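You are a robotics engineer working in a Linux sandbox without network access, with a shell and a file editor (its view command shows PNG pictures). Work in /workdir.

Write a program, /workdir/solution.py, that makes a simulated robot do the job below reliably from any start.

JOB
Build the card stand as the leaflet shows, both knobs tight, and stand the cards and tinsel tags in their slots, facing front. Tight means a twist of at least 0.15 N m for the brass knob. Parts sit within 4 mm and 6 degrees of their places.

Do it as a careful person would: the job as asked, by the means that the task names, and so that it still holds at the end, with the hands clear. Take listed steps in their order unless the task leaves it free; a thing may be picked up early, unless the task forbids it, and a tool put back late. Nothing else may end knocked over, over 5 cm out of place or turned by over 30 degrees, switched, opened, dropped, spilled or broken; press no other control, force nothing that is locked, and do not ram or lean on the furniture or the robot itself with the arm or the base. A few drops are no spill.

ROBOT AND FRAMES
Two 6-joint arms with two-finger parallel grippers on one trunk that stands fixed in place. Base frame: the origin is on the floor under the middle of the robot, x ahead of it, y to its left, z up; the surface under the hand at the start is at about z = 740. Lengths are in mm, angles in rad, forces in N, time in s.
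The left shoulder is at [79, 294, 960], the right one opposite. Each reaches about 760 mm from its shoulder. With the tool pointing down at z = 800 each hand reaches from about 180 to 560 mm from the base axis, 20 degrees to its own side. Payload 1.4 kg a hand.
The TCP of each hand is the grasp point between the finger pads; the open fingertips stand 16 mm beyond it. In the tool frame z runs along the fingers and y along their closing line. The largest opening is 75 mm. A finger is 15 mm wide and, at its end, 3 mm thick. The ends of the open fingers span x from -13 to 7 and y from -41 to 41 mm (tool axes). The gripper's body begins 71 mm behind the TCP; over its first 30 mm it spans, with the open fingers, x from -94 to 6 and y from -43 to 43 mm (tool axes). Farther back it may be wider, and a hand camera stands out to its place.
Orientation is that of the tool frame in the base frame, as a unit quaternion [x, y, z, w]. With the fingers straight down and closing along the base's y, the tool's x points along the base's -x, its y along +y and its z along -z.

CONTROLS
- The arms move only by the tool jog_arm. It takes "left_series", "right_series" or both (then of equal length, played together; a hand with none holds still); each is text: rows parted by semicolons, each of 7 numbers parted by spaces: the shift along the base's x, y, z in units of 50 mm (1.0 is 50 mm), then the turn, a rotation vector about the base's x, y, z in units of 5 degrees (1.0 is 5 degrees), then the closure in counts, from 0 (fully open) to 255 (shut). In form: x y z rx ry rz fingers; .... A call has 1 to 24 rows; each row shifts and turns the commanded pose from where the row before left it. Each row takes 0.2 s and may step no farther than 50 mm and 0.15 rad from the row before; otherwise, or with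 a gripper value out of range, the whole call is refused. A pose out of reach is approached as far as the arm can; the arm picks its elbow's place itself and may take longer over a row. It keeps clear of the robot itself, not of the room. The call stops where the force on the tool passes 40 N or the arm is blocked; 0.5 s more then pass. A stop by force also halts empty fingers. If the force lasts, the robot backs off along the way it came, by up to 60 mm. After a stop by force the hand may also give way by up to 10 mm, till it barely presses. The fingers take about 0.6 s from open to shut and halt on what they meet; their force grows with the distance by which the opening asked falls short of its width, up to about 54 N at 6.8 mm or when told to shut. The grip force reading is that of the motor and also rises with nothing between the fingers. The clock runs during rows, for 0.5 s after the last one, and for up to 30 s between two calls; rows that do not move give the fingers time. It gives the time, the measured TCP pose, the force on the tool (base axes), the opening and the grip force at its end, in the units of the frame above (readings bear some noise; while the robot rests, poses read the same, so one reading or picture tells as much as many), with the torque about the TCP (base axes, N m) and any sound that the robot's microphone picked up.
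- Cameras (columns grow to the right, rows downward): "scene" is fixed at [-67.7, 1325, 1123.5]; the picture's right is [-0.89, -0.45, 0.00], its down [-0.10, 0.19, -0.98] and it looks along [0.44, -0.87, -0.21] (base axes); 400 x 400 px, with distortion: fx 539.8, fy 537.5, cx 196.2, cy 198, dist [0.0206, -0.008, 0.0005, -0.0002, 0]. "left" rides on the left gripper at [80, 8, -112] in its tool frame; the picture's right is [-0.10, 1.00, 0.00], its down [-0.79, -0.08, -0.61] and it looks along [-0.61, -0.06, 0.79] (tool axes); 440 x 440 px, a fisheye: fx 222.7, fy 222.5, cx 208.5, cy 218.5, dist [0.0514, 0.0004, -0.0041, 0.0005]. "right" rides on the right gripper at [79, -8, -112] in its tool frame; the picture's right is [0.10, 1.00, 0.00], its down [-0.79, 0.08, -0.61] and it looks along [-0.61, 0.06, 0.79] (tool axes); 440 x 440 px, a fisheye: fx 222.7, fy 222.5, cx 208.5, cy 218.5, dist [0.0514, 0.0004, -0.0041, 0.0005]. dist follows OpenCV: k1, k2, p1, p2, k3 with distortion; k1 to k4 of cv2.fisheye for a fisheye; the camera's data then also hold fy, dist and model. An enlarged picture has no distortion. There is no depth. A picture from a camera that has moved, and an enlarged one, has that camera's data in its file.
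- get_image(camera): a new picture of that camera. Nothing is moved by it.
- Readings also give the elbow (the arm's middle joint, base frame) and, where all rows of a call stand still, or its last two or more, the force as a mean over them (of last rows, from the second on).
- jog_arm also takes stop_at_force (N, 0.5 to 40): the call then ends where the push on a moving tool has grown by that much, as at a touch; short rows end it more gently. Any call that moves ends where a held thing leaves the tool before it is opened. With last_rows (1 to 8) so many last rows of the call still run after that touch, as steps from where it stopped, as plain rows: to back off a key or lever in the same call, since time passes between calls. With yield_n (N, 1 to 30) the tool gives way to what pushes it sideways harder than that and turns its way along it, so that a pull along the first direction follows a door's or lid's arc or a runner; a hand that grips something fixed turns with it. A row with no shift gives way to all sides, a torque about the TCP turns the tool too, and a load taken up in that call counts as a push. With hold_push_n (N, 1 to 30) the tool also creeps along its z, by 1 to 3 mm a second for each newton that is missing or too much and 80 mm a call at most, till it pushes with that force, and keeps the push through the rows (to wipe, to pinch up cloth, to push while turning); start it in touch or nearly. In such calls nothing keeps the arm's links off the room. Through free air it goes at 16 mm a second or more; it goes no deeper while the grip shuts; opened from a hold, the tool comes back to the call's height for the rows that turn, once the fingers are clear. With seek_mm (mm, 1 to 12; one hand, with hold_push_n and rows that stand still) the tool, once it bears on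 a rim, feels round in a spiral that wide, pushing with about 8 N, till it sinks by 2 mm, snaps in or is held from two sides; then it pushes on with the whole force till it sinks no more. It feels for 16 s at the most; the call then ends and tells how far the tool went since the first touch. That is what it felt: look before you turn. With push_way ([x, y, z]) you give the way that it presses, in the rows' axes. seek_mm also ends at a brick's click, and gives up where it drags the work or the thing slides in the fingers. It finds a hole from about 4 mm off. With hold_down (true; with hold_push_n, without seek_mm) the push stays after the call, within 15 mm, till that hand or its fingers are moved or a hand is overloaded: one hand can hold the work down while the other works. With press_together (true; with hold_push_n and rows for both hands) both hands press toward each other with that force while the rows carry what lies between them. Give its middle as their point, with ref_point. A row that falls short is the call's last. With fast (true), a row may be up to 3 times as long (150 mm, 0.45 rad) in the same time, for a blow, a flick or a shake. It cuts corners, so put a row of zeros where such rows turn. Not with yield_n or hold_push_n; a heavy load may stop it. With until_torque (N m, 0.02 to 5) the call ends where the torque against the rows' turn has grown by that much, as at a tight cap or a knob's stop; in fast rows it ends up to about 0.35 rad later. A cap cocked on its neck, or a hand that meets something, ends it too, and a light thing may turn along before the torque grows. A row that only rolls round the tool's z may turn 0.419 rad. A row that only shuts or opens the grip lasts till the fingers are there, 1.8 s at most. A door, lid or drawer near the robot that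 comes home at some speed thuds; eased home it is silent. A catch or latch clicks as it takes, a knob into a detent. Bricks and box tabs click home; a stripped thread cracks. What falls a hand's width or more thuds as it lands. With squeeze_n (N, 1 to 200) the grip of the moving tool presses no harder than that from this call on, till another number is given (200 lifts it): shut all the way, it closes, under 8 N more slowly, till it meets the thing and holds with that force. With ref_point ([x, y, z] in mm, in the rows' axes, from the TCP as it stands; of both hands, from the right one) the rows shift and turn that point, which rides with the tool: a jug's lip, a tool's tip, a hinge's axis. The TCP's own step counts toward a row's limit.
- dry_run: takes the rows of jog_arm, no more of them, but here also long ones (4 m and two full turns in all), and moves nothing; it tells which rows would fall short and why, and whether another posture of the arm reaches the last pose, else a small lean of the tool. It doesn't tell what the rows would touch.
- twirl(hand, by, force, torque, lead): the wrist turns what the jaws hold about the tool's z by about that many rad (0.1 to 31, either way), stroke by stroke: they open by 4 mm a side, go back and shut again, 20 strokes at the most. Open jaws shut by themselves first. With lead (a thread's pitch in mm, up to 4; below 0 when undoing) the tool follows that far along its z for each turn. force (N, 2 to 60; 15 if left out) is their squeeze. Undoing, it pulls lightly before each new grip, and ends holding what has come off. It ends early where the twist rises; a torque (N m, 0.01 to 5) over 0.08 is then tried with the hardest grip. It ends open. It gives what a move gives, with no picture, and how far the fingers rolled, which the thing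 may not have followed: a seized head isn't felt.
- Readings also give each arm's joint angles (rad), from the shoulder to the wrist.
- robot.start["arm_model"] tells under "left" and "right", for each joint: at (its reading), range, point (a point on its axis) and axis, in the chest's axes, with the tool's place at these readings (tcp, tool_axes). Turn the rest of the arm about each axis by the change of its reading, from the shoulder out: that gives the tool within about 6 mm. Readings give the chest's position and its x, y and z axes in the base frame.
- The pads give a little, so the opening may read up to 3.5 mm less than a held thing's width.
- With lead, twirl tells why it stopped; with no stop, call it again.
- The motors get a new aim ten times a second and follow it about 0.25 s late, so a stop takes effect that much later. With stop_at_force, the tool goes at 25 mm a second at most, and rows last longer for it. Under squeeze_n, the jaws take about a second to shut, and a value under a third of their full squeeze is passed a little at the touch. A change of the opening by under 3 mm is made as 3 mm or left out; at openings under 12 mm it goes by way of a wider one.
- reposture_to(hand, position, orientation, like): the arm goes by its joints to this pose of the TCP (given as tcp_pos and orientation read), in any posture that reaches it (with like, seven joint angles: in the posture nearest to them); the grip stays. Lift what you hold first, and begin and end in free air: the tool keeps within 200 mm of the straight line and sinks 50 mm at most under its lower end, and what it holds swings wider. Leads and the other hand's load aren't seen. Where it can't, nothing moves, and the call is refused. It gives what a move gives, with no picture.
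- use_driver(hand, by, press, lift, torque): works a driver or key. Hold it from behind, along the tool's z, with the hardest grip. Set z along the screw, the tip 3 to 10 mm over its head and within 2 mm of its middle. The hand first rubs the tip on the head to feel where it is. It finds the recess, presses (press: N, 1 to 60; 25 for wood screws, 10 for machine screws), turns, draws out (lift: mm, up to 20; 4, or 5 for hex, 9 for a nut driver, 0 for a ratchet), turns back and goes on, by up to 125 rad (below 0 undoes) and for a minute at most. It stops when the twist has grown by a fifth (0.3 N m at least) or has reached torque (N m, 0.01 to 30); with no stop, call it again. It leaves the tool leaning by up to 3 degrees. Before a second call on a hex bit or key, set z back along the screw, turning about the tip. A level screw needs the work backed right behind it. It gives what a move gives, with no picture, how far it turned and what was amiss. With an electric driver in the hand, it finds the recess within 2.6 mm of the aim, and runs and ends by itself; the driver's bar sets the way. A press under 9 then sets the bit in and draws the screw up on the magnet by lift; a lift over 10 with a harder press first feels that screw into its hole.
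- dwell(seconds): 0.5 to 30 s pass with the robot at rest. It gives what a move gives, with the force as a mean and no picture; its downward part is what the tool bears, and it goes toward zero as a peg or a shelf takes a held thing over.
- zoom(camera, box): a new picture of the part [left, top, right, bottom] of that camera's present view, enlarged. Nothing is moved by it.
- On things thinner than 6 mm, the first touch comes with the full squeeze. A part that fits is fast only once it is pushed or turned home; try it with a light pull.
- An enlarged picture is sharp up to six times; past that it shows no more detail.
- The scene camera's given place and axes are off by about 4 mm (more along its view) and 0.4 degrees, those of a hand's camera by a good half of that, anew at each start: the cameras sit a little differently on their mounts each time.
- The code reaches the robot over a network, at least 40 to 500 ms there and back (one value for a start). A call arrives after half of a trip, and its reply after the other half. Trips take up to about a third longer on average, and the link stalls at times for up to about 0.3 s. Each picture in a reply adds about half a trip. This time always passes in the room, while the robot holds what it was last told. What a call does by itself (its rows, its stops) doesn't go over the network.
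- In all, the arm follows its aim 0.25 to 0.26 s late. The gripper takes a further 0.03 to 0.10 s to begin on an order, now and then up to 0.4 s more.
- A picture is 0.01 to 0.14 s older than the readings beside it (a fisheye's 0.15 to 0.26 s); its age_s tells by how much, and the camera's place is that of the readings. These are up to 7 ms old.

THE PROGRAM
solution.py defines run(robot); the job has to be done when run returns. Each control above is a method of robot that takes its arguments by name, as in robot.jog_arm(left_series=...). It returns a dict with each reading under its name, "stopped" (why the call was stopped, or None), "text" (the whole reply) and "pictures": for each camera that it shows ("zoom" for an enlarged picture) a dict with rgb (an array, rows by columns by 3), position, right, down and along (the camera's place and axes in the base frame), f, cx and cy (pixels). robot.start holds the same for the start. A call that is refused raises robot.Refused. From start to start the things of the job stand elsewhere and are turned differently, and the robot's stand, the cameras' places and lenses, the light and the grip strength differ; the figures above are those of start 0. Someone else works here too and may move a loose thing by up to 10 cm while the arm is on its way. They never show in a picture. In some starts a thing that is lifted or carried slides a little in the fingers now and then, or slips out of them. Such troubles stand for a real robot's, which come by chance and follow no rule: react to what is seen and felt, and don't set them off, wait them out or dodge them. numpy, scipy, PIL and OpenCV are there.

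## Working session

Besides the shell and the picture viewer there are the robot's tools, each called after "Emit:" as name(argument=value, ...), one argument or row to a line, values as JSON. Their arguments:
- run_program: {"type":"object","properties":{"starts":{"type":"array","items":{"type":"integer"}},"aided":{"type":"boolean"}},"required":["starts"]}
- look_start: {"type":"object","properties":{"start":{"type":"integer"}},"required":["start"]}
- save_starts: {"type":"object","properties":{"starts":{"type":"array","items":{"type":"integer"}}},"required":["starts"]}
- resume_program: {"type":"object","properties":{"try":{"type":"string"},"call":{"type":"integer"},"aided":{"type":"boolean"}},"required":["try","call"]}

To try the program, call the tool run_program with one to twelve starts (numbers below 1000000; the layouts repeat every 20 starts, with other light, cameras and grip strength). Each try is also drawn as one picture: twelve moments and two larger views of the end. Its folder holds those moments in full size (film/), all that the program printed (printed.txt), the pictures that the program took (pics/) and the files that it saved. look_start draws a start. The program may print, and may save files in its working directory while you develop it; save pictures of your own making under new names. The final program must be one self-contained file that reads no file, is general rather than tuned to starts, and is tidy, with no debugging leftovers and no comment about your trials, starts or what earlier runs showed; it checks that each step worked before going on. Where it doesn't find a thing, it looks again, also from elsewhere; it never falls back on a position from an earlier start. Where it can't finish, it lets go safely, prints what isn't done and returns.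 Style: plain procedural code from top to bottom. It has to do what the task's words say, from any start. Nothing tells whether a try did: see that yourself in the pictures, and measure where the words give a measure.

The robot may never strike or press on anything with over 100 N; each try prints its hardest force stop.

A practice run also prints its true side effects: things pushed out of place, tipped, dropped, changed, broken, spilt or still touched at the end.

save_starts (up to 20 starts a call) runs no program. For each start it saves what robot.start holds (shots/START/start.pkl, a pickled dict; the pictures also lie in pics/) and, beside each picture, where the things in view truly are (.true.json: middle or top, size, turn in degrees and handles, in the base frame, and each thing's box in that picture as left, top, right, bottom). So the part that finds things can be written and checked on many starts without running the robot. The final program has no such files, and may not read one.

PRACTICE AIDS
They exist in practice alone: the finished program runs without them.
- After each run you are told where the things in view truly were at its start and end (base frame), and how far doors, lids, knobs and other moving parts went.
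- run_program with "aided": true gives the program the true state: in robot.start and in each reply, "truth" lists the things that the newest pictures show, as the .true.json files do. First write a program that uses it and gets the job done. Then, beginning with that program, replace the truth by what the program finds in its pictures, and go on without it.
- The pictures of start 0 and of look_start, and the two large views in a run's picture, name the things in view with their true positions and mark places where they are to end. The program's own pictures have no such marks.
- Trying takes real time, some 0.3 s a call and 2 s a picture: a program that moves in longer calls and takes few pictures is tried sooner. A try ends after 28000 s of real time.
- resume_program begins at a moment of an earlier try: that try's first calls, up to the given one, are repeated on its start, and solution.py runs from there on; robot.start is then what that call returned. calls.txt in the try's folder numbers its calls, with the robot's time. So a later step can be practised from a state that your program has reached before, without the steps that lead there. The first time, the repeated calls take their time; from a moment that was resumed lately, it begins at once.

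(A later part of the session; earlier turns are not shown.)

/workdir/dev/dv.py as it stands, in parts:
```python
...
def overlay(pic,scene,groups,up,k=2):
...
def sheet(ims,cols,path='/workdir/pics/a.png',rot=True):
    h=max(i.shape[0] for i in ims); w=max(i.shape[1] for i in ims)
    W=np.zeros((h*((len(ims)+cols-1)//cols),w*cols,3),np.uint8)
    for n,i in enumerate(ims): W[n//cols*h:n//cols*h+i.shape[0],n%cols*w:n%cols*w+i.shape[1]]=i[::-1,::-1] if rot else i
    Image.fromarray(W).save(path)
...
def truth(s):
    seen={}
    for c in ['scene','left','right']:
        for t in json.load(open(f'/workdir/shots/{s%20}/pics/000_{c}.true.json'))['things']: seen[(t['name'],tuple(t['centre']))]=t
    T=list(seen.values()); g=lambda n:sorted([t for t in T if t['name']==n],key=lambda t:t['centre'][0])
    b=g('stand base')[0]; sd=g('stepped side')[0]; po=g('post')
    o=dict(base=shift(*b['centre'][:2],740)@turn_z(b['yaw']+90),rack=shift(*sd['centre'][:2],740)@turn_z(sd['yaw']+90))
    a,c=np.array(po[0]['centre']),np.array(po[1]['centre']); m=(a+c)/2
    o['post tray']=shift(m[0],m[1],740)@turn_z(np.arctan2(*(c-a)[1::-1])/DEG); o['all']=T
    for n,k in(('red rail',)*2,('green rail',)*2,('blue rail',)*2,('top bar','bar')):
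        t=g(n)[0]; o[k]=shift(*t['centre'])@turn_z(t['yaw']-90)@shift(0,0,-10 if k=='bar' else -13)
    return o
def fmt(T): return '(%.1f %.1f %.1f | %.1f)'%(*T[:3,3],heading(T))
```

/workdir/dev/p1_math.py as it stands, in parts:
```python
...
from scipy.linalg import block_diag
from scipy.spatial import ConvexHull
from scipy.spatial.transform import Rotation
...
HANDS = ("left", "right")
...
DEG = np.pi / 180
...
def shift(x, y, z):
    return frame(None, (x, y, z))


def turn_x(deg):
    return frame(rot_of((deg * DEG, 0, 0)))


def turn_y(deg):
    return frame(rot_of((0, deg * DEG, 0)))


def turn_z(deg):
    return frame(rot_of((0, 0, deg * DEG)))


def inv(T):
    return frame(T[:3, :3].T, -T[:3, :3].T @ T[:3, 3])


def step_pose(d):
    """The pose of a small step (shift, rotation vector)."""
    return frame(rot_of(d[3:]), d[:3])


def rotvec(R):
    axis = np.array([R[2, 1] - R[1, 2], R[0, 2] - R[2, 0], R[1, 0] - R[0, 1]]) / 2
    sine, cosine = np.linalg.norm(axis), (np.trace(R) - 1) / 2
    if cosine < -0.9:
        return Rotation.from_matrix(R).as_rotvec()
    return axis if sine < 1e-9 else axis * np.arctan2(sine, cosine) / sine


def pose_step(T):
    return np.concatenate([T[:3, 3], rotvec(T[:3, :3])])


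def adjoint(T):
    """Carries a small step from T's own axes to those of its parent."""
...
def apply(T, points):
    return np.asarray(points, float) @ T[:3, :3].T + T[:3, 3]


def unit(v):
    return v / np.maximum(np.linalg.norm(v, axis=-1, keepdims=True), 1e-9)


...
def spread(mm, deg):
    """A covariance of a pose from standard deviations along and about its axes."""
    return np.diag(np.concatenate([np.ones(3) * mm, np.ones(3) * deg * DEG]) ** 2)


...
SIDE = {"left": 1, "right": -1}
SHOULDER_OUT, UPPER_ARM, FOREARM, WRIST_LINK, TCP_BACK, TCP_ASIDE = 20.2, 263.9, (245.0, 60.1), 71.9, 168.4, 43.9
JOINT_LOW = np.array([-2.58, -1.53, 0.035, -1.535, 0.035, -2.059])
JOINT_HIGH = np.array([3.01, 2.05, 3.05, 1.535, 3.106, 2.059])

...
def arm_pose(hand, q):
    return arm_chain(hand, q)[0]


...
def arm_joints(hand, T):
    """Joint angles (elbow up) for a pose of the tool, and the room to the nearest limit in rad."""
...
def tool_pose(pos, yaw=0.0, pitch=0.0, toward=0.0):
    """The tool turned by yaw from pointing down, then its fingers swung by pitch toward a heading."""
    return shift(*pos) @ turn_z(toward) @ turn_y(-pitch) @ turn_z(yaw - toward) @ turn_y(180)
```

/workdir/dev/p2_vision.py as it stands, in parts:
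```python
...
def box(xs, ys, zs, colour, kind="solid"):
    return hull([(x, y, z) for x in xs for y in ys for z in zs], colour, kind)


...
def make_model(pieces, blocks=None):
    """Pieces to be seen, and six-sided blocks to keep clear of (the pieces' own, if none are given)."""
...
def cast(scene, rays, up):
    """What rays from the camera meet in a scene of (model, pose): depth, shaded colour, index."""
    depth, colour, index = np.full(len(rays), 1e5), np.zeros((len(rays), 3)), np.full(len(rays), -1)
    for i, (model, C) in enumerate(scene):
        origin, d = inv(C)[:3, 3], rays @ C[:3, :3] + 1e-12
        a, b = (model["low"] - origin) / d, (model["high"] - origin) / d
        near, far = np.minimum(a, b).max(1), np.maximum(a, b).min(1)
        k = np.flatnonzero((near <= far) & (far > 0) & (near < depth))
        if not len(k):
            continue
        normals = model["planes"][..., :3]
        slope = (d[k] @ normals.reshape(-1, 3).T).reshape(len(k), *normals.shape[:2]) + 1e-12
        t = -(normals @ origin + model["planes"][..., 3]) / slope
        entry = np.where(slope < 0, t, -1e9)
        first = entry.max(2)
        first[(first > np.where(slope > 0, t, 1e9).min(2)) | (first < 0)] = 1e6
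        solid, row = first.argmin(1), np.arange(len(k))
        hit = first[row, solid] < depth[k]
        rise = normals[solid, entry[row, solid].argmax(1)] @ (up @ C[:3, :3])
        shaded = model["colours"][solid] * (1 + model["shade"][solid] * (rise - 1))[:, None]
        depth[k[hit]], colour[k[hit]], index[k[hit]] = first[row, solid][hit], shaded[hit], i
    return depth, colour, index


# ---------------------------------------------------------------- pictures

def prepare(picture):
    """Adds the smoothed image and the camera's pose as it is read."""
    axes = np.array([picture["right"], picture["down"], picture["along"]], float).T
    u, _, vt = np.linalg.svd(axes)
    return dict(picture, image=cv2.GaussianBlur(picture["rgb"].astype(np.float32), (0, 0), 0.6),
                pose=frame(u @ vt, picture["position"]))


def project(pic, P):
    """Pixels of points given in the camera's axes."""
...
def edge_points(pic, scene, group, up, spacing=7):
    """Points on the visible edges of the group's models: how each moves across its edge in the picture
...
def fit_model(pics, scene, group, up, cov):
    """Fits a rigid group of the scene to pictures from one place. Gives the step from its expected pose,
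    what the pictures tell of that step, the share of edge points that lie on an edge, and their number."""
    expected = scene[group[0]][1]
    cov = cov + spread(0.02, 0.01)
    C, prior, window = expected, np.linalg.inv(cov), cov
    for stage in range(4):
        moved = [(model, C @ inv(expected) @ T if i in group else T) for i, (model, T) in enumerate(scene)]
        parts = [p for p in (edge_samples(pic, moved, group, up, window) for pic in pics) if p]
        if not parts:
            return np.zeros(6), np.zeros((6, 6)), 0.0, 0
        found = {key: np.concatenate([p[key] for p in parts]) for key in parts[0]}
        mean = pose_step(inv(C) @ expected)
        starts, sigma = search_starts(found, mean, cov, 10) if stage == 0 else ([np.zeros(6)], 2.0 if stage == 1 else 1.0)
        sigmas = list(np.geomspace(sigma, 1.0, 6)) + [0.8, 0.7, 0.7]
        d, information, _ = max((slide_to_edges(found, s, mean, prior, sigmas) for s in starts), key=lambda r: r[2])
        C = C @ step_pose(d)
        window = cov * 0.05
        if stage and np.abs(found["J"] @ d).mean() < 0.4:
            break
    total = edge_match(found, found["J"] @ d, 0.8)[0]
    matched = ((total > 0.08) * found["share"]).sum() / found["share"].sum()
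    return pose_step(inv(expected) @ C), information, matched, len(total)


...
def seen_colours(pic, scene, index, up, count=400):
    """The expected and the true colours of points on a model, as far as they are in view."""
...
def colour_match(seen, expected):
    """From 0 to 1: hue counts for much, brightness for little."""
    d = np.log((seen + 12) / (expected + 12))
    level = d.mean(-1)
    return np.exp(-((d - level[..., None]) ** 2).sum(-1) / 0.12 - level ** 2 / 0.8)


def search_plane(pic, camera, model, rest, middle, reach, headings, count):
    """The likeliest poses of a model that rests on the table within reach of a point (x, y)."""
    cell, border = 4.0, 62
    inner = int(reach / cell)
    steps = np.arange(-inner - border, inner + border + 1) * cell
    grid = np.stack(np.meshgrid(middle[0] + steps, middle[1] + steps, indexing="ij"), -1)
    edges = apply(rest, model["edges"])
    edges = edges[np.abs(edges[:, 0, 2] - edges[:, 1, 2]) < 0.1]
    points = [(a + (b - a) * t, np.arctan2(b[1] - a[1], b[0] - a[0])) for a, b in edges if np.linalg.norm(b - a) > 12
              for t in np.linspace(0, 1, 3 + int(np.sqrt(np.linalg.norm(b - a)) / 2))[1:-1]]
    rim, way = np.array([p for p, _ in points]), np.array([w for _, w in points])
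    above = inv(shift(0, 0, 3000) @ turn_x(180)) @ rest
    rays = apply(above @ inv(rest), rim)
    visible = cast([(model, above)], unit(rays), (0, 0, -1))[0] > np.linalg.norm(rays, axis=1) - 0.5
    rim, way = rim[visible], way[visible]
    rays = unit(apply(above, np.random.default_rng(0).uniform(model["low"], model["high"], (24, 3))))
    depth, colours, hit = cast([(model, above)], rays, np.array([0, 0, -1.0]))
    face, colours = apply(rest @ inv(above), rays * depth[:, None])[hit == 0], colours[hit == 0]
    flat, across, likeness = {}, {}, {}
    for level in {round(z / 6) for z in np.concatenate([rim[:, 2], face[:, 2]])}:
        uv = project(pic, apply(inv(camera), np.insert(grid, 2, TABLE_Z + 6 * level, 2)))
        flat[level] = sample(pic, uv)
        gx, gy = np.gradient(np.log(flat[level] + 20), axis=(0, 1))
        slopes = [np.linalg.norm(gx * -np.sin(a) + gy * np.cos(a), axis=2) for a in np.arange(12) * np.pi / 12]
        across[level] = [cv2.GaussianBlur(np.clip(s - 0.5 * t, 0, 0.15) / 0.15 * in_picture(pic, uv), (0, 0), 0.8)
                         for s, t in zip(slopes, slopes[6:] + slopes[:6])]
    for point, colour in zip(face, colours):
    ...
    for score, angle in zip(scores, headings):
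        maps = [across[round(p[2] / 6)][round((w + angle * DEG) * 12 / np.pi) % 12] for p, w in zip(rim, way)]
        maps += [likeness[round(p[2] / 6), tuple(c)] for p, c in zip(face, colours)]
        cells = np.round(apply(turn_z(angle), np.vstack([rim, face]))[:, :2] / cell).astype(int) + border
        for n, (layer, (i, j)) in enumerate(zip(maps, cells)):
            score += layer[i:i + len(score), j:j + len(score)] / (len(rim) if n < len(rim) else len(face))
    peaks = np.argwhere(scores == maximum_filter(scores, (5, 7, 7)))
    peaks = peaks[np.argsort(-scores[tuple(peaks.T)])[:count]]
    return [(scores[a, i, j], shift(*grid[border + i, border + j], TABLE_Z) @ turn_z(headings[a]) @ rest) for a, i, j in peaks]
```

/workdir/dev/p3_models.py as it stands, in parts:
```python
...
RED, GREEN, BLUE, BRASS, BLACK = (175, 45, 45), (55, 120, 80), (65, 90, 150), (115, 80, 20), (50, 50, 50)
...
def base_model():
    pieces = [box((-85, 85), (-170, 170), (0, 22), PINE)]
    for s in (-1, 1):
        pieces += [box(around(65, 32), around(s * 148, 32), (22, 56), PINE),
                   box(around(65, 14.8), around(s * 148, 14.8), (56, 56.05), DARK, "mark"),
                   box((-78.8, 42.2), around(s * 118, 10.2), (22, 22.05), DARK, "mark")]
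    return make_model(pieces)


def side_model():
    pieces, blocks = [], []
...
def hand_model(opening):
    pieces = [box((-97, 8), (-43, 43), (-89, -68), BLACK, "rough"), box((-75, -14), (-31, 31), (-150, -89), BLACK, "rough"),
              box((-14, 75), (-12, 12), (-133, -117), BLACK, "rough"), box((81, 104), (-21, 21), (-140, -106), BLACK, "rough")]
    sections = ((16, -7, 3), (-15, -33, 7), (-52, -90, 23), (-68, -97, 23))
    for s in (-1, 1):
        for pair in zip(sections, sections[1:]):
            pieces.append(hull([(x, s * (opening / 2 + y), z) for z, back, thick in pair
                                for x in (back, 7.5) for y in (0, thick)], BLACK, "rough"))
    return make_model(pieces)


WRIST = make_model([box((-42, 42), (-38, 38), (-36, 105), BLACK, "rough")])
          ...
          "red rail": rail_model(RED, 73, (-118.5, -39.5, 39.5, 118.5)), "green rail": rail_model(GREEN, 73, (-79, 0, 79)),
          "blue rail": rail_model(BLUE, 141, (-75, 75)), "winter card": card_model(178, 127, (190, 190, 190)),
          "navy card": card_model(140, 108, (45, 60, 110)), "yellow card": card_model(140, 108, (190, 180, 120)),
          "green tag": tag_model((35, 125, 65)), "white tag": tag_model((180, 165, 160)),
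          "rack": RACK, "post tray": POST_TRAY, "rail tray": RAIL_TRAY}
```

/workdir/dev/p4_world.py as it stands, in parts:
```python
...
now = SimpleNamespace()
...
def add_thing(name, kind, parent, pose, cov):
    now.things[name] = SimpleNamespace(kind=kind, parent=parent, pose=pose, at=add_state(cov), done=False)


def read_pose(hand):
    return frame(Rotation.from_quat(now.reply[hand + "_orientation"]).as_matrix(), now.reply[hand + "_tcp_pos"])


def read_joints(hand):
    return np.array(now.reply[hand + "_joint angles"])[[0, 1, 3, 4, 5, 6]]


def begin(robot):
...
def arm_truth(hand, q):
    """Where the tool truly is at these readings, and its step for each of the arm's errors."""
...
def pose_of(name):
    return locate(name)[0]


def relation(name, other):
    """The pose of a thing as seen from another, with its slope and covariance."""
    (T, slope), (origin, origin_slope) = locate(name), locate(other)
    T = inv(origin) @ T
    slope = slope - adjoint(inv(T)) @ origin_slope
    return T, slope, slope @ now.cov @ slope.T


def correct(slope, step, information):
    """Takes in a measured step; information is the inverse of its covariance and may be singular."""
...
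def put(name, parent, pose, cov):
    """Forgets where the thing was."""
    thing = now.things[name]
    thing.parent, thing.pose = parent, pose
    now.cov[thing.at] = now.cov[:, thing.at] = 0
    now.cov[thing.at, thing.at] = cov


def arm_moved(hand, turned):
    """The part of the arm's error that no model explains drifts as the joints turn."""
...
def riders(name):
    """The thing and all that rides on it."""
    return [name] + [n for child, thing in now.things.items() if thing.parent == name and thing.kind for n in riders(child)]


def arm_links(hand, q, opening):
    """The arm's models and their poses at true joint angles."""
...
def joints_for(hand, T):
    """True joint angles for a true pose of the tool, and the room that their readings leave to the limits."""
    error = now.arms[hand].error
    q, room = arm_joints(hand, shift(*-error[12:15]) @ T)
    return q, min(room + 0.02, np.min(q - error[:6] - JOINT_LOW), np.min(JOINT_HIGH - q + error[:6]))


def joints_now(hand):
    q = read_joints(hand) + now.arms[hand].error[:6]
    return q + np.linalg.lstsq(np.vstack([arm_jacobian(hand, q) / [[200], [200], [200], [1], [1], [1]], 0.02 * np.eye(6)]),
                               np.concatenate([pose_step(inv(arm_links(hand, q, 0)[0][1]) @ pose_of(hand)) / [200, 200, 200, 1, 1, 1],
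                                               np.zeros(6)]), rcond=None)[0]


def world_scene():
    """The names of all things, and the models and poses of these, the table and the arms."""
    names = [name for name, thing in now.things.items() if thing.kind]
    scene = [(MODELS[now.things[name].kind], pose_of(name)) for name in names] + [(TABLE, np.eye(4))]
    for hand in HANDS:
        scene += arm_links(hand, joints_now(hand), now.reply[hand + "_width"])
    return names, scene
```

```bash
cd /workdir/dev; python3 - <<'EOF'
s=open('p4_world.py').read()
a=s.index('def joints_now('); b=s.index('def world_scene(')
s=s[:a]+'''def joints_now(hand):
    return joints_for(hand, pose_of(hand))[0]


'''+s[b:]
open('p4_world.py','w').write(s)
s=open('p1_math.py').read()
s=s.replace('-1.535, 0.035, -2.059','-1.535, 0.1, -2.059').replace('1.535, 3.106, 2.059','1.535, 3.04, 2.059')
s=s.replace('from scipy.spatial import ConvexHull','from scipy.sparse.csgraph import dijkstra\nfrom scipy.spatial import ConvexHull')
open('p1_math.py','w').write(s)
s=open('p2_vision.py').read()
s=s.replace('''def search_plane(pic, camera, model, rest, middle, reach, headings, count):
    """The likeliest poses of a model that rests on the table within reach of a point (x, y)."""''','''def search_plane(pic, camera, group, middle, reach, headings, count):
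    """The likeliest places and headings of a group of (model, pose) on the table, within reach of a point."""''')
s=s.replace('cell, border = 4.0, 62','cell, border = 4.0, 92')
s=s.replace('''    edges = apply(rest, model["edges"])
''','''    edges = np.concatenate([apply(T, model["edges"]) for model, T in group])
''')
a=s.index('    above = inv('); b=s.index('    flat, across')
s=s[:a]+'''    above, up = inv(shift(0, 0, 3000) @ turn_x(180)), np.array([0, 0, -1.0])
    scene, rays = [(model, above @ T) for model, T in group], apply(above, rim)
    visible = cast(scene, unit(rays), up)[0] > np.linalg.norm(rays, axis=1) - 0.5
    rim, way = rim[visible], way[visible]
    rays = unit(apply(above, np.random.default_rng(0).uniform(rim.min(0), rim.max(0), (24, 3))))
    depth, colours, hit = cast(scene, rays, up)
    face, colours = apply(inv(above), rays * depth[:, None])[hit >= 0], colours[hit >= 0]
'''+s[b:]
s=s.replace(''' @ turn_z(headings[a]) @ rest) for a, i, j in peaks]''',''' @ turn_z(headings[a])) for a, i, j in peaks]''')
s=s.replace('''the share of edge points that lie on an edge, and their number."""''','''the share of edge points that lie on an edge, and their weight."""''')
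s=s.replace('information, matched, len(total)','information, matched, found["share"].sum()')
open('p2_vision.py','w').write(s)
EOF
cat > p5_motion.py <<'EOF'


# ---------------------------------------------------------------- keeping clear

LEVERS = np.array([600, 600, 450, 280, 230, 130])      # about how far the hand goes for a rad of each joint


class Trouble(Exception):
    """A step did not work."""


def other(hand):
    return HANDS[hand == "left"]


def blocks_of(scene):
    """Six planes and eight corners for each block of these (model, pose)."""
    return np.concatenate([np.concatenate([m["blocks"][:, :6] @ inv(T), m["blocks"][:, 6:] @ T.T], 1) for m, T in scene])


def gap(a, b):
    """At least so far apart are two sets of blocks; below zero they overlap."""
    def outside(a, b):
        corners = b[:, 6:].transpose(1, 0, 2).reshape(-1, 4)
        return (a[:, :6].reshape(-1, 4) @ corners.T).reshape(len(a), 6, 8, len(b)).min(2).max(1)
    return np.maximum(outside(a, b), outside(b, a).T).min()


def placed(name):
    return MODELS[now.things[name].kind], pose_of(name)


def fixtures(skip=()):
    """The blocks of all that the hands do not hold."""
    names = [n for n, thing in now.things.items() if thing.kind and thing.parent not in HANDS and n not in skip]
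    return blocks_of([placed(n) for n in names] + [(TABLE, np.eye(4)), (TRUNK, np.eye(4))])


def arm_blocks(hand):
    arm = now.arms[hand]
    return blocks_of(arm_links(hand, joints_now(hand), arm.opening) + ([placed(arm.held)] if arm.held else []))


def clearance(hand, q, opening, room, rival=None, load=None):
    """The gap between an arm, with a load (model, pose in the tool), and the room or the other arm."""
    links = arm_links(hand, q, opening)
    carried = [(load[0], links[0][1] @ load[1])] if load else []
    body = blocks_of(carried + links)
    least = gap(body[:-1], room)
    if rival is not None:
        least = min(least, gap(body, rival) - 15)
    if load:
        least = min(least, gap(body[:len(load[0]["blocks"])], body[-3:]))
    return least


def load_of(hand):
    held = now.arms[hand].held
    return (MODELS[now.things[held].kind], now.things[held].pose) if held else None


def find_path(hand, goal):
    """Joint positions that lead to the goal well clear of everything, or None."""
    start, room, rival, load = joints_now(hand), fixtures(), arm_blocks(other(hand)), load_of(hand)
    opening = now.arms[hand].opening
    ends = [(q, clearance(hand, q, opening, room, rival, load)) for q in (start, goal)]
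    if ends[1][1] < 0:
        return None

    def free(q, margin):
        need = min([margin] + [g - 2 + 0.15 * np.linalg.norm((q - end) * LEVERS) for end, g in ends])
        return clearance(hand, q, opening, room, rival, load) > need

    def way_is_free(a, b, margin):
        count = int(np.linalg.norm((b - a) * LEVERS) / 14) + 2
        return all(free(a + (b - a) * k / count, margin) for k in sorted(range(1, count), key=lambda k: -(k & -k)))

    for margin, count in ((30, 0), (30, 60), (14, 150)):
        nodes = [start, goal]
        for k in range(count):
            between = start + (goal - start) * now.rng.choice([0, 1, now.rng.random()])
            q = between + (park_joints(hand) - between) * now.rng.uniform(0, 0.7) + now.rng.normal(size=6) * 60 / LEVERS
            if k % 2:
                lifted = shift(*now.rng.normal((-20, 0, 80), 45)) @ arm_links(hand, between, opening)[0][1]
                q = joints_for(hand, lifted)[0]
            q = np.clip(q, JOINT_LOW + 0.1, JOINT_HIGH - 0.1)
            if q[2] > 0.5 and free(q, margin):
                nodes.append(q)
        nodes, checked = np.array(nodes), set()
        lengths = np.linalg.norm((nodes[:, None] - nodes) * LEVERS, axis=2) + 60
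        for _ in range(150):
            total, before = dijkstra(lengths, indices=1, return_predecessors=True)
            if total[0] > 1e5:
                break
            route = [0]
            while route[-1] != 1:
                route.append(before[route[-1]])
            for i, j in zip(route, route[1:]):
                if (i, j) not in checked and not way_is_free(nodes[i], nodes[j], margin):
                    lengths[i, j] = lengths[j, i] = 1e6
                    break
                checked.add((i, j))
            else:
                return nodes[route]
    return None


# ---------------------------------------------------------------- moving

DEAD_BAND = np.array([6, 14, -11, 6, 6, 6]) / 1000       # friction holds each joint within this of its aim


def send(aims, **options):
    """Plays rows that lead to these aims ({hand: poses as they are read}). Tells why it was stopped."""
    for first in range(0, max(map(len, aims.values())), 24):
        series, before = {}, {hand: read_joints(hand) for hand in HANDS}
        for hand, poses in aims.items():
            arm, rows = now.arms[hand], []
            for T in poses[first:first + 24]:
                step = [*(T[:3, 3] - arm.aim[:3, 3]) / 50, *rotvec(T[:3, :3] @ arm.aim[:3, :3].T) / (5 * DEG)]
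                rows.append(" ".join("%.5f" % v for v in step) + " %d" % round(255 * (1 - arm.opening / 75)))
                arm.aim = T
            series[hand + "_series"] = ";".join(rows)
        now.reply = now.robot.jog_arm(**series, **options)
        for hand in aims:
            arm_moved(hand, np.abs(read_joints(hand) - before[hand]).sum())
            lag = pose_step(inv(read_pose(hand)) @ now.arms[hand].aim)
            if now.reply["stopped"] or np.linalg.norm(lag[:3]) > 45 or np.linalg.norm(lag[3:]) > 15 * DEG:
                for each in aims:
                    now.arms[each].aim = read_pose(each)
                return now.reply["stopped"] or "the %s arm fell short" % hand
    return None


def readings_for(hand, q):
    """The joint readings at which the arm truly stands at these joint angles."""
    goal, guess = arm_links(hand, q, 0)[0][1], q - now.arms[hand].error[:6]
    T, slope = arm_truth(hand, guess)
    weight = np.array([1, 1, 1, 200, 200, 200])
    J = slope[:, :6] * weight[:, None]
    return guess + np.linalg.solve(J.T @ J + 200 * np.eye(6), J.T @ (pose_step(inv(T) @ goal) * weight))


def aims_along(hand, path, pace=1.0):
    """Aims for rows along a path of joint angles, easing in and out."""
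    sag = now.arms[hand].sag
    path = [arm_joints(hand, now.arms[hand].aim)[0]] + [readings_for(hand, q) - sag for q in path]
    fine = np.vstack([np.linspace(a, b, 2 + int(np.abs(b - a).max() / 0.05))[1:] for a, b in zip(path, path[1:])])
    fine = np.vstack([path[0], fine])
    poses = [arm_pose(hand, q) for q in fine]
    steps = np.array([pose_step(inv(a) @ b) for a, b in zip(poses, poses[1:])])
    rows = np.max([np.linalg.norm(steps[:, :3], axis=1) / 44, np.linalg.norm(steps[:, 3:], axis=1) / 0.135,
                   np.abs(np.diff(fine, axis=0)).max(1) / 0.2], axis=0)
    clock = np.concatenate([[0], np.cumsum(rows + 1e-6)]) / pace
    speeds = np.concatenate([[0.5], np.ones(max(0, int(clock[-1]))), [0.5, 0.2]])
    times = np.cumsum(speeds) / speeds.sum() * clock[-1]
    return [arm_pose(hand, [np.interp(t, clock, column) for column in fine.T]) for t in times]


def follow(hand, path, pace=1.0):
    stopped = send({hand: aims_along(hand, path, pace)})
    if stopped:
        raise Trouble(stopped)


def straight(hand, goal, start=None):
    """Joint angles along the straight way of the tool to a pose."""
    start = pose_of(hand) if start is None else start
    step = pose_step(inv(start) @ goal)
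    count = 1 + int(max(np.linalg.norm(step[:3]) / 15, np.linalg.norm(step[3:]) / 0.1))
    return [joints_for(hand, start @ step_pose(step * k / count))[0] for k in range(1, count + 1)]


def park_joints(hand):
    return joints_for(hand, tool_pose((270, 440 * SIDE[hand], 1010), 15 * SIDE[hand], 20, 15 * SIDE[hand]))[0]


def travel(hand, goal):
    """Takes the arm to these joint angles, after moving the other arm aside if that is in the way."""
    path = find_path(hand, goal)
    if path is None:
        aside = find_path(other(hand), park_joints(other(hand)))
        if aside is not None:
            follow(other(hand), aside[1:])
            path = find_path(hand, goal)
    if path is None:
        raise Trouble("no free way for the %s arm" % hand)
    follow(hand, path[1:])


def set_opening(hand, opening, **options):
    now.arms[hand].opening = float(np.clip(opening, 0, 75))
    send({hand: [now.arms[hand].aim]}, **options)


def shaken(hand, path, swings):
    """Aims along a path with the joints shaken to and fro, which frees them from their friction."""
    middles = [readings_for(hand, q) - now.arms[hand].sag for q in path]
    middles += middles[-1:] * (len(swings) + 1 - len(middles))
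    return [arm_pose(hand, q + DEAD_BAND * a * (-1) ** k) for k, (q, a) in enumerate(zip(middles, list(swings) + [0]))]


def miss(hand, goal, point):
    """The step from a pose that rides on the tool to where it is with the tool at its goal."""
    return pose_step(inv(pose_of(hand) @ point) @ goal @ point)


def settle(hand, goal, point=np.eye(4), within=(1.0, 1.0, 1.5), tries=4, lead_in=()):
    """Brings a point that rides on the tool to rest where it is with the tool at its goal."""
    arm, q = now.arms[hand], joints_for(hand, goal)[0]
    for attempt in range(tries):
        off = miss(hand, goal, point)
        if np.all(np.abs(off[:3]) < within) and np.linalg.norm(off[3:]) < 0.8 * DEG:
            return True
        aims = aims_along(hand, list(lead_in) + [q], 0.5)[:-1] if np.linalg.norm(off[:3]) > 8 else []
        stopped = send({hand: aims + shaken(hand, [q], np.linspace(2.2, 0.8, 7))})
        if stopped:
            raise Trouble(stopped)
        lead_in = ()
        arm.sag += np.clip(joints_now(hand) - q, -0.03, 0.03) * (0.6 if attempt else 0.9)
        arm.sag = np.clip(arm.sag, -0.06, 0.06)
    return False
EOF
cat > p6_look.py <<'EOF'


# ---------------------------------------------------------------- looking

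def take_picture(camera, points=None, border=12):
    """A picture from a camera, enlarged so that it just shows these points of the room."""
    lens = prepare(now.robot.start["pictures"][camera])
    size = lens["image"].shape[0]
    if points is not None:
        uv = np.clip(project(lens, apply(inv(pose_of(camera + " camera")), points)), 0, size)
        side = int(max(np.ptp(uv, axis=0).max() + 2 * border, 80))
        if side < 270:
            left, top = (int(v) for v in np.clip((uv.min(0) + uv.max(0) - side) / 2, 0, size - side))
            return prepare(now.robot.zoom(camera=camera, box=[left, top, left + side, top + side])["pictures"]["zoom"])
    return prepare(now.robot.get_image(camera=camera)["pictures"][camera])


def corners_of(*names):
    return np.vstack([blocks_of([placed(name)])[:, 6:, :3].reshape(-1, 3) for name in names])


def view_from(camera_pose):
    """The names of the things, the scene in a camera's axes, and where up is."""
    names, scene = world_scene()
    return names, [(model, inv(camera_pose) @ T) for model, T in scene], camera_pose[2, :3]


def fit_thing(camera, pic, name, whole=False, extra=0.0):
    """Fits a thing (whole: with all that rides on it) to a picture, without taking the result in."""
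    names, scene, up = view_from(pose_of(camera + " camera"))
    group = [names.index(n) for n in (riders(name) if whole else [name])]
    _, slope, cov = relation(name, camera + " camera")
    step, information, matched, weight = fit_model([pic], scene, group, up, cov + extra)
    index = group[0]
    scene[index] = scene[index][0], scene[index][1] @ step_pose(step)
    expected, seen = seen_colours(pic, scene, index, up)
    colour = colour_match(seen, expected).mean() if len(seen) > 8 else 0.5
    return SimpleNamespace(slope=slope, cov=cov + extra, step=step, information=information, matched=matched,
                           weight=weight, colour=colour, whole=len(group) > 1,
                           good=matched > 0.55 and weight > 2 and colour > 0.2)


def take_in(fit):
    """Corrects the filter by a fit, allowing for the errors of the models."""
    floor = spread(1.0, 0.4) if fit.whole else spread(0.15, 0.08)
    prior, raw = fit.cov + spread(0.02, 0.01), fit.information + spread(1e-4, 1e-2)
    measured = fit.step + np.linalg.solve(raw, np.linalg.solve(prior, fit.step))
    correct(fit.slope, measured, np.linalg.solve(2 * np.eye(6) + raw @ floor, raw))


def measure(camera, pic, name, whole=False):
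    """Corrects what is known of a thing from a picture. Gives the fit."""
    fit = fit_thing(camera, pic, name, whole)
    if fit.good:
        take_in(fit)
    return fit


def choose_view(hand, names, points, distances=(230, 300)):
    """Joint angles at which the hand's camera tells most about these things near these points."""
    room, rival, start = fixtures(), arm_blocks(other(hand)), joints_now(hand)
    middle, mount, lens = points.mean(0), now.things[hand + " camera"].pose, prepare(now.robot.start["pictures"][hand])
    candidates = [(0.0, start)] if clearance(hand, start, now.arms[hand].opening, room, rival) > 20 else []
    for _ in range(400):
        azimuth, elevation = now.rng.uniform(-115, 115), now.rng.uniform(15, 70)
        pose = shift(*middle) @ turn_z(azimuth) @ turn_y(elevation) @ shift(-now.rng.uniform(*distances), 0, 0)
        pose = pose @ turn_y(90) @ turn_z(90) @ turn_x(-now.rng.uniform(15, 28)) @ turn_y(now.rng.uniform(-20, 20))
        q, margin = joints_for(hand, pose @ inv(mount))
        if margin > 0.1 and len(candidates) < 16 and clearance(hand, q, now.arms[hand].opening, room, rival) > 30:
            candidates.append((0.6 + np.linalg.norm((q - start) * LEVERS) / 1000, q))
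    all_names, scene = world_scene()
    own = len(all_names) + 1 + 4 * HANDS.index(hand)
    best = None
    for cost, q in candidates:
        scene[own:own + 4] = arm_links(hand, q, now.arms[hand].opening)
        camera = scene[own][1] @ mount
        view = [(model, inv(camera) @ T) for model, T in scene]
        zoom = np.clip(440 / (np.ptp(project(lens, apply(inv(camera), points)), axis=0).max() + 24), 1, 4)
        for name in names:
            found = edge_points(lens, view, [all_names.index(name)], camera[2, :3])
            if found:
                near = np.linalg.norm(apply(pose_of(name), found["local"]) - middle, axis=1) < np.ptp(points, axis=0).max() * 0.7
                J = found["J"][near] * zoom * np.sqrt(found["share"][near, None])
                cost -= 0.5 * np.linalg.slogdet(np.eye(6) + J.T @ J @ spread(1, 0.5))[1]
        if best is None or cost < best[0]:
            best = cost, q
    return None if best is None else best[1]


# ---------------------------------------------------------------- finding things

def ways_to_lie(kind):
    """The poses in which a part may rest over the table's origin."""
    model = MODELS[kind]
    turns = {"bar": (0, 90, 180), "knob": (0, 90), "post": (90,)}.get(kind, (0, 90, 180) if "rail" in kind else (90, -90))
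    if kind in ("base", "rack", "post tray", "rail tray"):
        return [np.eye(4)]
    rests = []
    for turn in turns:
        corners = apply(turn_y(turn), model["blocks"][:, 6:, :3].reshape(-1, 3))
        middle = (corners.min(0) + corners.max(0)) / 2
        rests.append(shift(-middle[0], -middle[1], -corners[:, 2].min()) @ turn_y(turn))
    return rests


def search(camera, pic, name, middle, reach, headings=np.arange(0, 360, 3), raised=0.0):
    """Looks for a thing anywhere within reach of a point; raised is how far over the table it may lie."""
    thing, eye = now.things[name], pose_of(camera + " camera")
    before = thing.parent, thing.pose, now.cov.copy()
    group = [(MODELS[now.things[n].kind], inv(pose_of(name)) @ pose_of(n)) for n in riders(name)]
    guesses = []
    for rest in ways_to_lie(thing.kind):
        rest = shift(0, 0, raised / 2) @ rest
        found = search_plane(pic, eye, [(model, rest @ T) for model, T in group], middle, reach, headings, 3)
        guesses += [(score, T, rest) for score, T in found]
    top = max(g[0] for g in guesses)
    best = None
    for score, T, rest in sorted(guesses, key=lambda g: -g[0])[:7]:
        if score < 0.75 * top:
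            break
        turn = adjoint(inv(rest))
        cov = turn @ spread((10, 10, 0.3 + raised / 2), (0.05 + raised / 6, 0.05 + raised / 6, 3)) @ turn.T
        # The guess came from this camera, so that it shares the camera's error.
        put(name, camera + " camera", inv(eye) @ T @ rest, np.zeros((6, 6)))
        doubt = relation(name, None)[2]
        put(name, None, T @ rest, cov + turn @ np.diag([1, 1, 0, 0, 0, 1]) @ adjoint(rest) @ doubt @ (turn @ np.diag([1, 1, 0, 0, 0, 1]) @ adjoint(rest)).T)
        fit = fit_thing(camera, pic, name, whole=True)
        merit = fit.weight * (fit.matched - 0.5) * fit.colour
        if fit.good and (best is None or merit > best[0]):
            best = merit, fit, thing.pose, now.cov.copy()
    if best is None:
        thing.parent, thing.pose, now.cov = before
        return None
    _, fit, thing.pose, now.cov = best
    take_in(fit)
    return fit


def lay_out():
    """Enters all things, still out of sight, with the places that they have in their holders."""
    for k, kind in enumerate(["base", "rack", "post tray", "rail tray", "red rail", "green rail", "blue rail", "bar"]):
        add_thing(kind, kind, None, shift(3000 + 500 * k, 0, 0), spread(1, 1))
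    in_slot = spread((0.6, 0.7, 0.3), (0.2, 2.0, 0.5))
    for k in range(2):
        add_thing("side %d" % k, "side", "rack", shift(80 * k, 0, 6), in_slot)
        add_thing("post %d" % k, "post", "post tray", shift(44 * k - 22, 99, 13) @ turn_x(90), spread((1, 0.5, 2), (0.3, 0.5, 1)))
        add_thing("knob %d" % k, "knob", "post tray", shift(44 * k - 22, -136, 6), spread((1, 1, 0.5), (1, 1, 0.1)))
    for k in range(7):
        add_thing("tag %d" % k, "green tag" if k in (0, 3, 5) else "white tag", "rack", shift(43 * k - 17.5, 123, 6) @ turn_y(-1), in_slot)
    for kind, x, y in (("navy card", 175, 0), ("yellow card", 230, 0), ("winter card", 292, 43)):
        add_thing(kind, kind, "rack", shift(x, y, 6), in_slot)
EOF
cat > t1.py <<'EOF'
exec(open('dv.py').read())
class R: pass
for run in sys.argv[1:]:
    L=load('011_start'+run); tr=truth(int(run)); r=R(); 
    r.start=dict(L[0][4],pictures={'left':L[0][3],'right':L[2][3],'scene':L[0][3]})
    r.start.update({k:v for k,v in L[2][4].items() if k.startswith('right')})
    begin(r); lay_out(); ims=[]; t0=time.time(); s=run
    def rep(n,f): 
        global s
        s+=f'\n  {n:10s} '+('NONE' if not f else f'm{f.matched:.2f} w{f.weight:.0f} c{f.colour:.2f} '+(fmt(inv(tr[n])@pose_of(n)) if n in tr else fmt(pose_of(n)))+' up%.2f'%pose_of(n)[2,2])
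    for i in (0,3,2,1):
        e=L[i]; h=e[1]; now.reply=e[4]; arm_moved(h,1); pic=prepare(e[3])
        if i==0:
            rep('base',search(h,pic,'base',(500,30),170,np.arange(-30,31,3)))
        if i==3:
            rep('base',measure(h,pic,'base'))
            rep('post tray',search(h,pic,'post tray',(300,80),190,np.arange(-30,31,3)))
        if i==2:
            rep('rack',search(h,pic,'rack',(310,-340),170,np.arange(-21,22,3)))
        if i==1:
            for n in ('bar','red rail','blue rail','green rail'): rep(n,search(h,pic,n,(450,330),330,raised=18))
            rep('rail tray',search(h,pic,'rail tray',(450,370),200,np.arange(60,121,3)))
        names,scene,up=view_from(pose_of(h+' camera'))
        ims.append(overlay(pic,scene,[[k] for k in range(len(names))],up))
    print(s,'%.1fs'%(time.time()-t0))
sheet(ims,2)
EOF
python3 t1.py 35 20
```

```text
35
  base       m0.89 w49 c0.87 (5.6 -1.9 0.0 | -1.0) up1.00
  base       m0.86 w37 c0.82 (4.5 -9.7 0.0 | -2.0) up1.00
  post tray  m0.75 w27 c0.77 (9.7 -3.4 0.0 | -2.0) up1.00
  rack       NONE
  bar        m0.87 w18 c0.88 (2.4 17.6 -6.7 | -2.0) up1.00
  red rail   m1.00 w40 c0.60 (4.2 5.3 -1.6 | -2.3) up1.00
  blue rail  m1.00 w21 c0.38 (3.6 7.5 -4.8 | 177.7) up1.00
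  green rail m0.94 w27 c0.51 (13.7 7.4 10.1 | 177.8) up1.00
  rail tray  NONE 14.0s
20
  base       m0.81 w41 c0.80 (0.6 3.5 0.0 | 0.4) up1.00
  base       m0.87 w39 c0.95 (-0.9 -0.9 0.0 | -0.5) up1.00
  post tray  NONE
  rack       NONE
  bar        m1.00 w18 c0.76 (-6.9 3.9 -5.6 | 0.1) up1.00
  red rail   m1.00 w29 c0.62 (-7.7 3.4 -5.6 | -1.0) up1.00
  blue rail  m1.00 w8 c0.57 (5.0 -8.2 -9.7 | 177.8) up1.00
  green rail m0.99 w34 c0.65 (-5.2 2.8 1.5 | -0.1) up1.00
  rail tray  NONE 14.0s/workdir/dev/p2_vision.py:57: RuntimeWarning: divide by zero encountered in divide
  t = -(normals @ origin + model["planes"][..., 3]) / slope
```

View /workdir/pics/a.png

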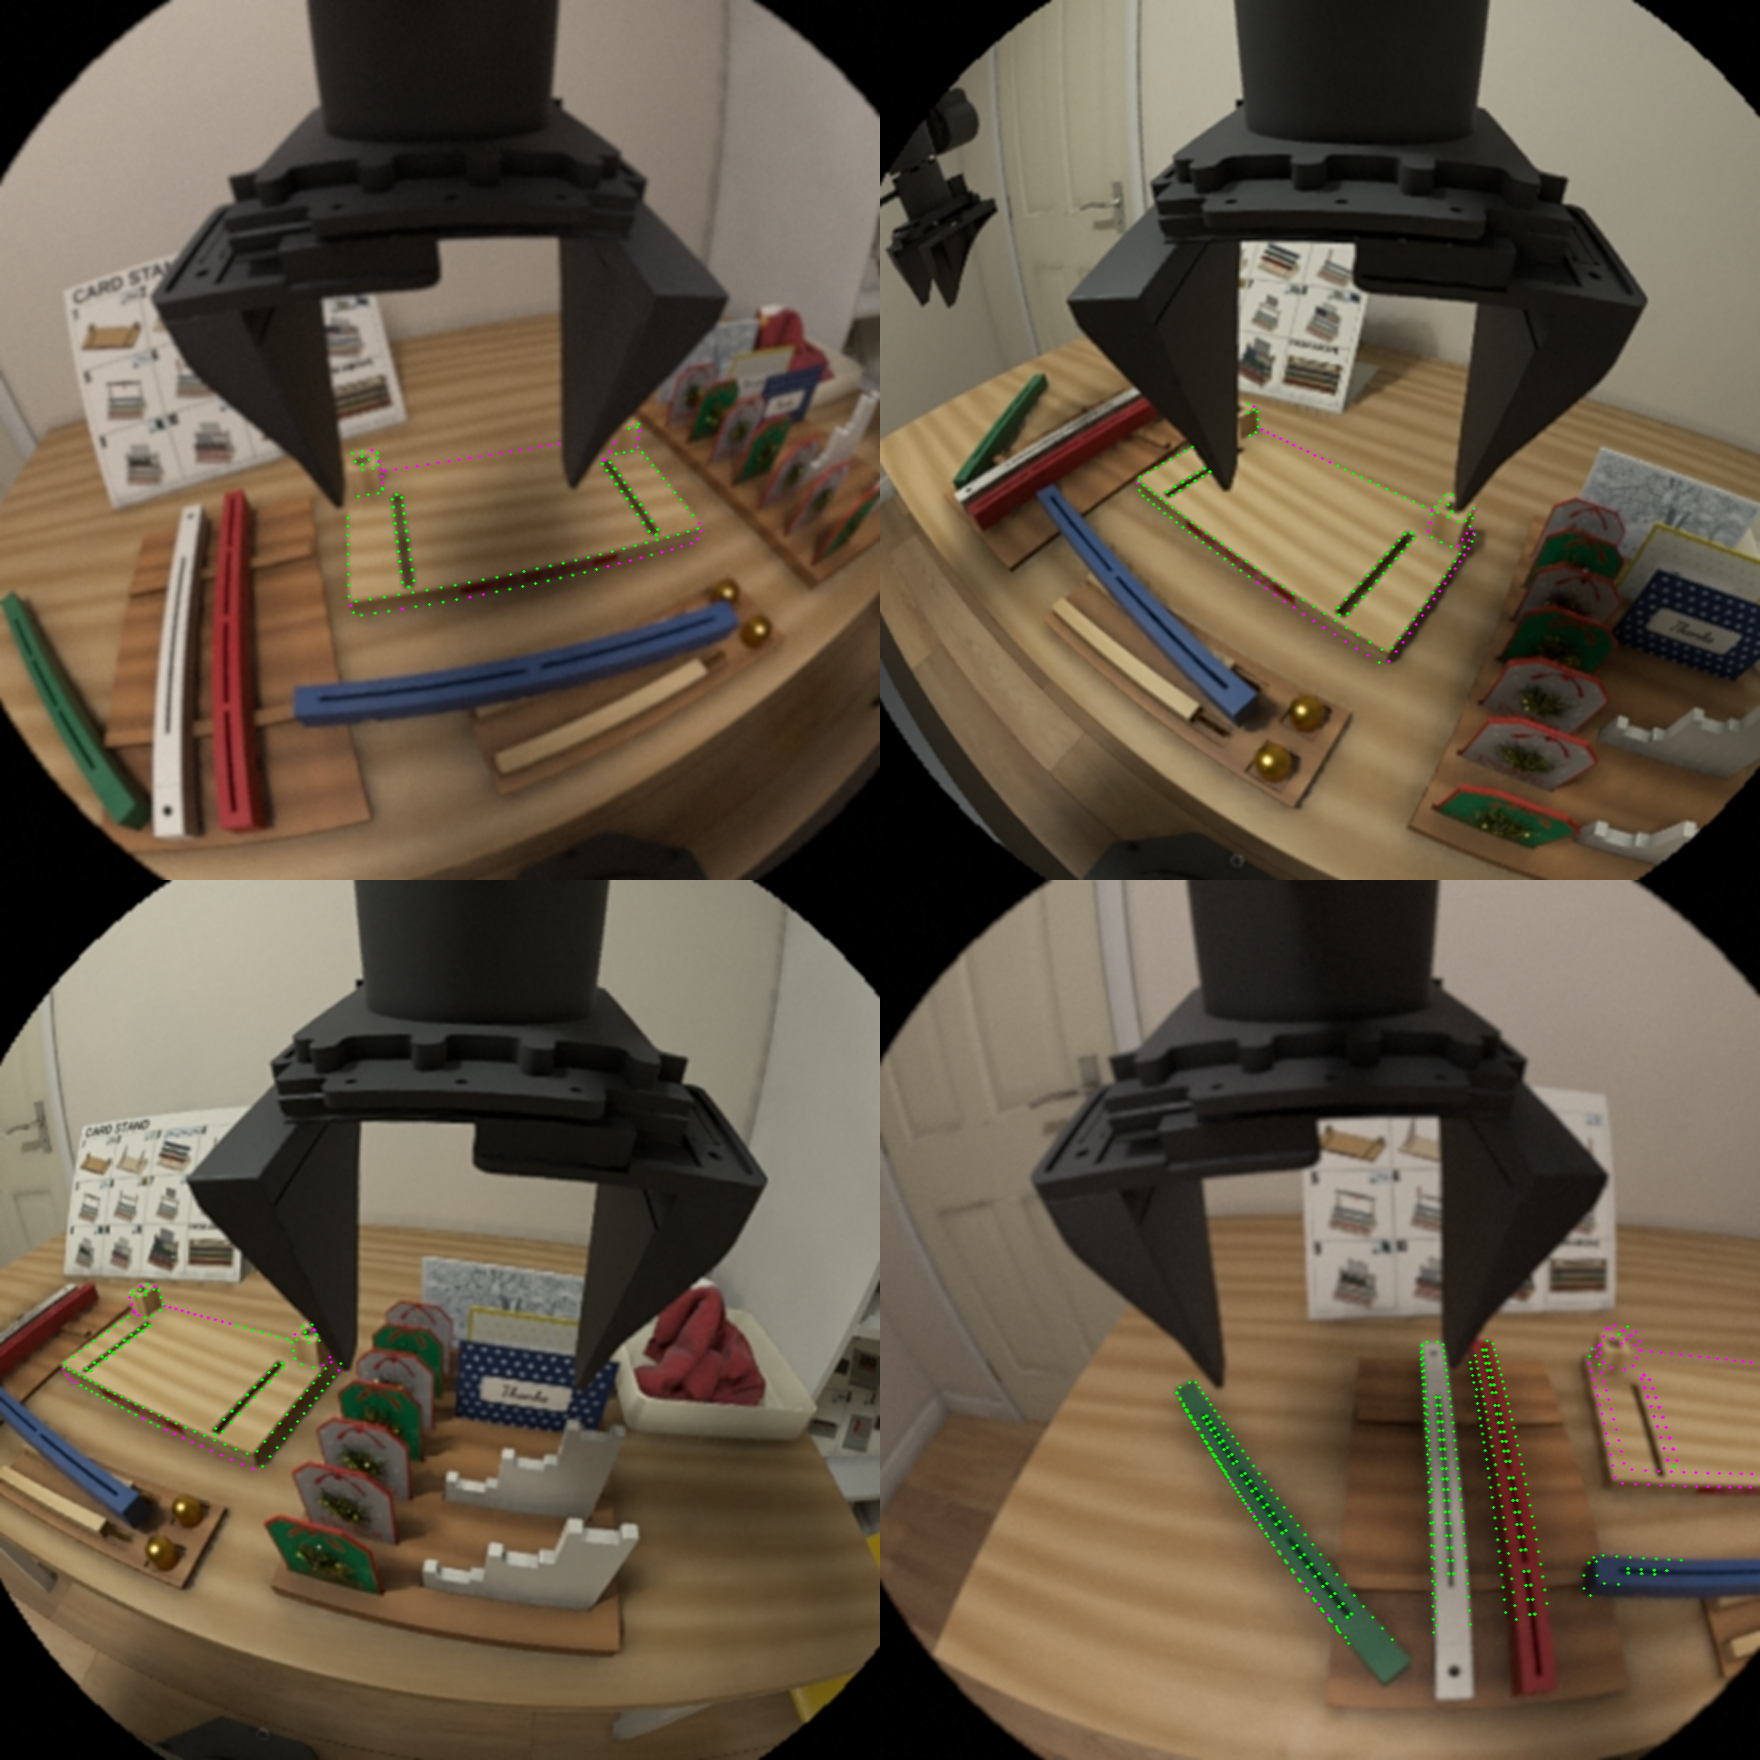

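```bash
cd /workdir/dev; python3 - <<'EOF'
s=open('p3_models.py').read()
s=s.replace('''box((81, 104), (-21, 21), (-140, -106), BLACK, "rough")]''','''box((75, 104), (-21, 21), (-140, -117), BLACK, "rough")]''')
s=s.replace('''    return make_model(pieces)


WRIST''','''    return make_model(pieces, pieces[:3] + [box((72, 104), (-21, 21), (-140, -105), BLACK)] + pieces[4:])


WRIST''')
open('p3_models.py','w').write(s)
s=open('p2_vision.py').read()
s=s.replace('''        slope = (d[k] @ normals.reshape(-1, 3).T).reshape(len(k), *normals.shape[:2]) + 1e-12
''','''        slope = (d[k] @ normals.reshape(-1, 3).T).reshape(len(k), *normals.shape[:2]) + 3e-11
''')
open('p2_vision.py','w').write(s)
EOF
cat > t2.py <<'EOF'
exec(open('t1.py').read().split('for run in')[0])
run=sys.argv[1]
L=load('011_start'+run); tr=truth(int(run)); r=R(); 
r.start=dict(L[0][4],pictures={'left':L[0][3],'right':L[2][3],'scene':L[0][3]})
r.start.update({k:v for k,v in L[2][4].items() if k.startswith('right')})
begin(r); lay_out()
ft=fit_thing
def fit_thing(c,p,n,whole=False,extra=0.):
    f=ft(c,p,n,whole,extra); print(n,fmt(pose_of(n)),'->',fmt(pose_of(n)@step_pose(f.step)),'m%.2f w%.0f c%.2f'%(f.matched,f.weight,f.colour)); return f
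ims=[]
for i,n,mid,re,hd in((2,'rack',(310,-340),170,np.arange(-21,22,3)),(3,'post tray',(300,80),190,np.arange(-30,31,3)),(1,'rail tray',(450,370),200,np.arange(60,121,3))):
    e=L[i]; h=e[1]; now.reply=e[4]; pic=prepare(e[3]); T=tr.get(n,tr['red rail']@shift(-26,0,-17)); print('true',fmt(T))
    search(h,pic,n,mid,re,hd)
    put(n,None,T,spread((10,10,.3),(.05,.05,3))); f=fit_thing(h,pic,n,True); take_in(f)
    names,scene,up=view_from(pose_of(h+' camera')); ims.append(overlay(pic,scene,[[names.index(k)] for k in riders(n)],up)[:560,150:730])
sheet(ims,3)
EOF
python3 t2.py 35
```

```text
true (350.0 -232.0 740.0 | -2.0)
rack (206.0 -220.0 740.0 | -21.0) -> (247.4 -179.7 737.1 | -21.1) m0.24 w188 c0.69
rack (246.0 -232.0 740.0 | -12.0) -> (299.8 -216.4 738.4 | -9.2) m0.36 w198 c0.70
rack (246.0 -228.0 740.0 | -21.0) -> (305.4 -199.0 721.9 | -17.1) m0.34 w170 c0.61
rack (350.0 -232.0 740.0 | -2.0) -> (352.1 -225.8 741.0 | -5.9) m0.83 w178 c0.65
true (365.0 214.0 740.0 | -5.2)
post tray (376.0 220.0 740.0 | -9.0) -> (373.4 214.2 742.7 | -7.6) m0.70 w26 c0.75
post tray (380.0 264.0 740.0 | -9.0) -> (377.0 256.0 742.4 | -11.6) m0.55 w23 c0.78
post tray (364.0 264.0 740.0 | 0.0) -> (381.2 265.4 739.0 | -4.7) m0.48 w25 c0.82
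post tray (365.0 214.0 740.0 | -5.2) -> (373.5 214.2 742.5 | -7.6) m0.72 w27 c0.80
true (478.0 475.0 740.0 | -90.0)
rail tray (518.0 206.0 740.0 | 90.0) -> (524.2 201.6 740.2 | 92.3) m0.46 w12 c0.79
rail tray (518.0 170.0 740.0 | 90.0) -> (528.9 198.2 735.1 | 94.8) m0.53 w13 c0.81
rail tray (458.0 218.0 740.0 | 84.0) -> (454.9 213.7 744.3 | 86.8) m0.45 w18 c0.75
rail tray (478.0 475.0 740.0 | -90.0) -> (469.2 476.8 739.0 | -90.9) m0.68 w9 c0.45
```

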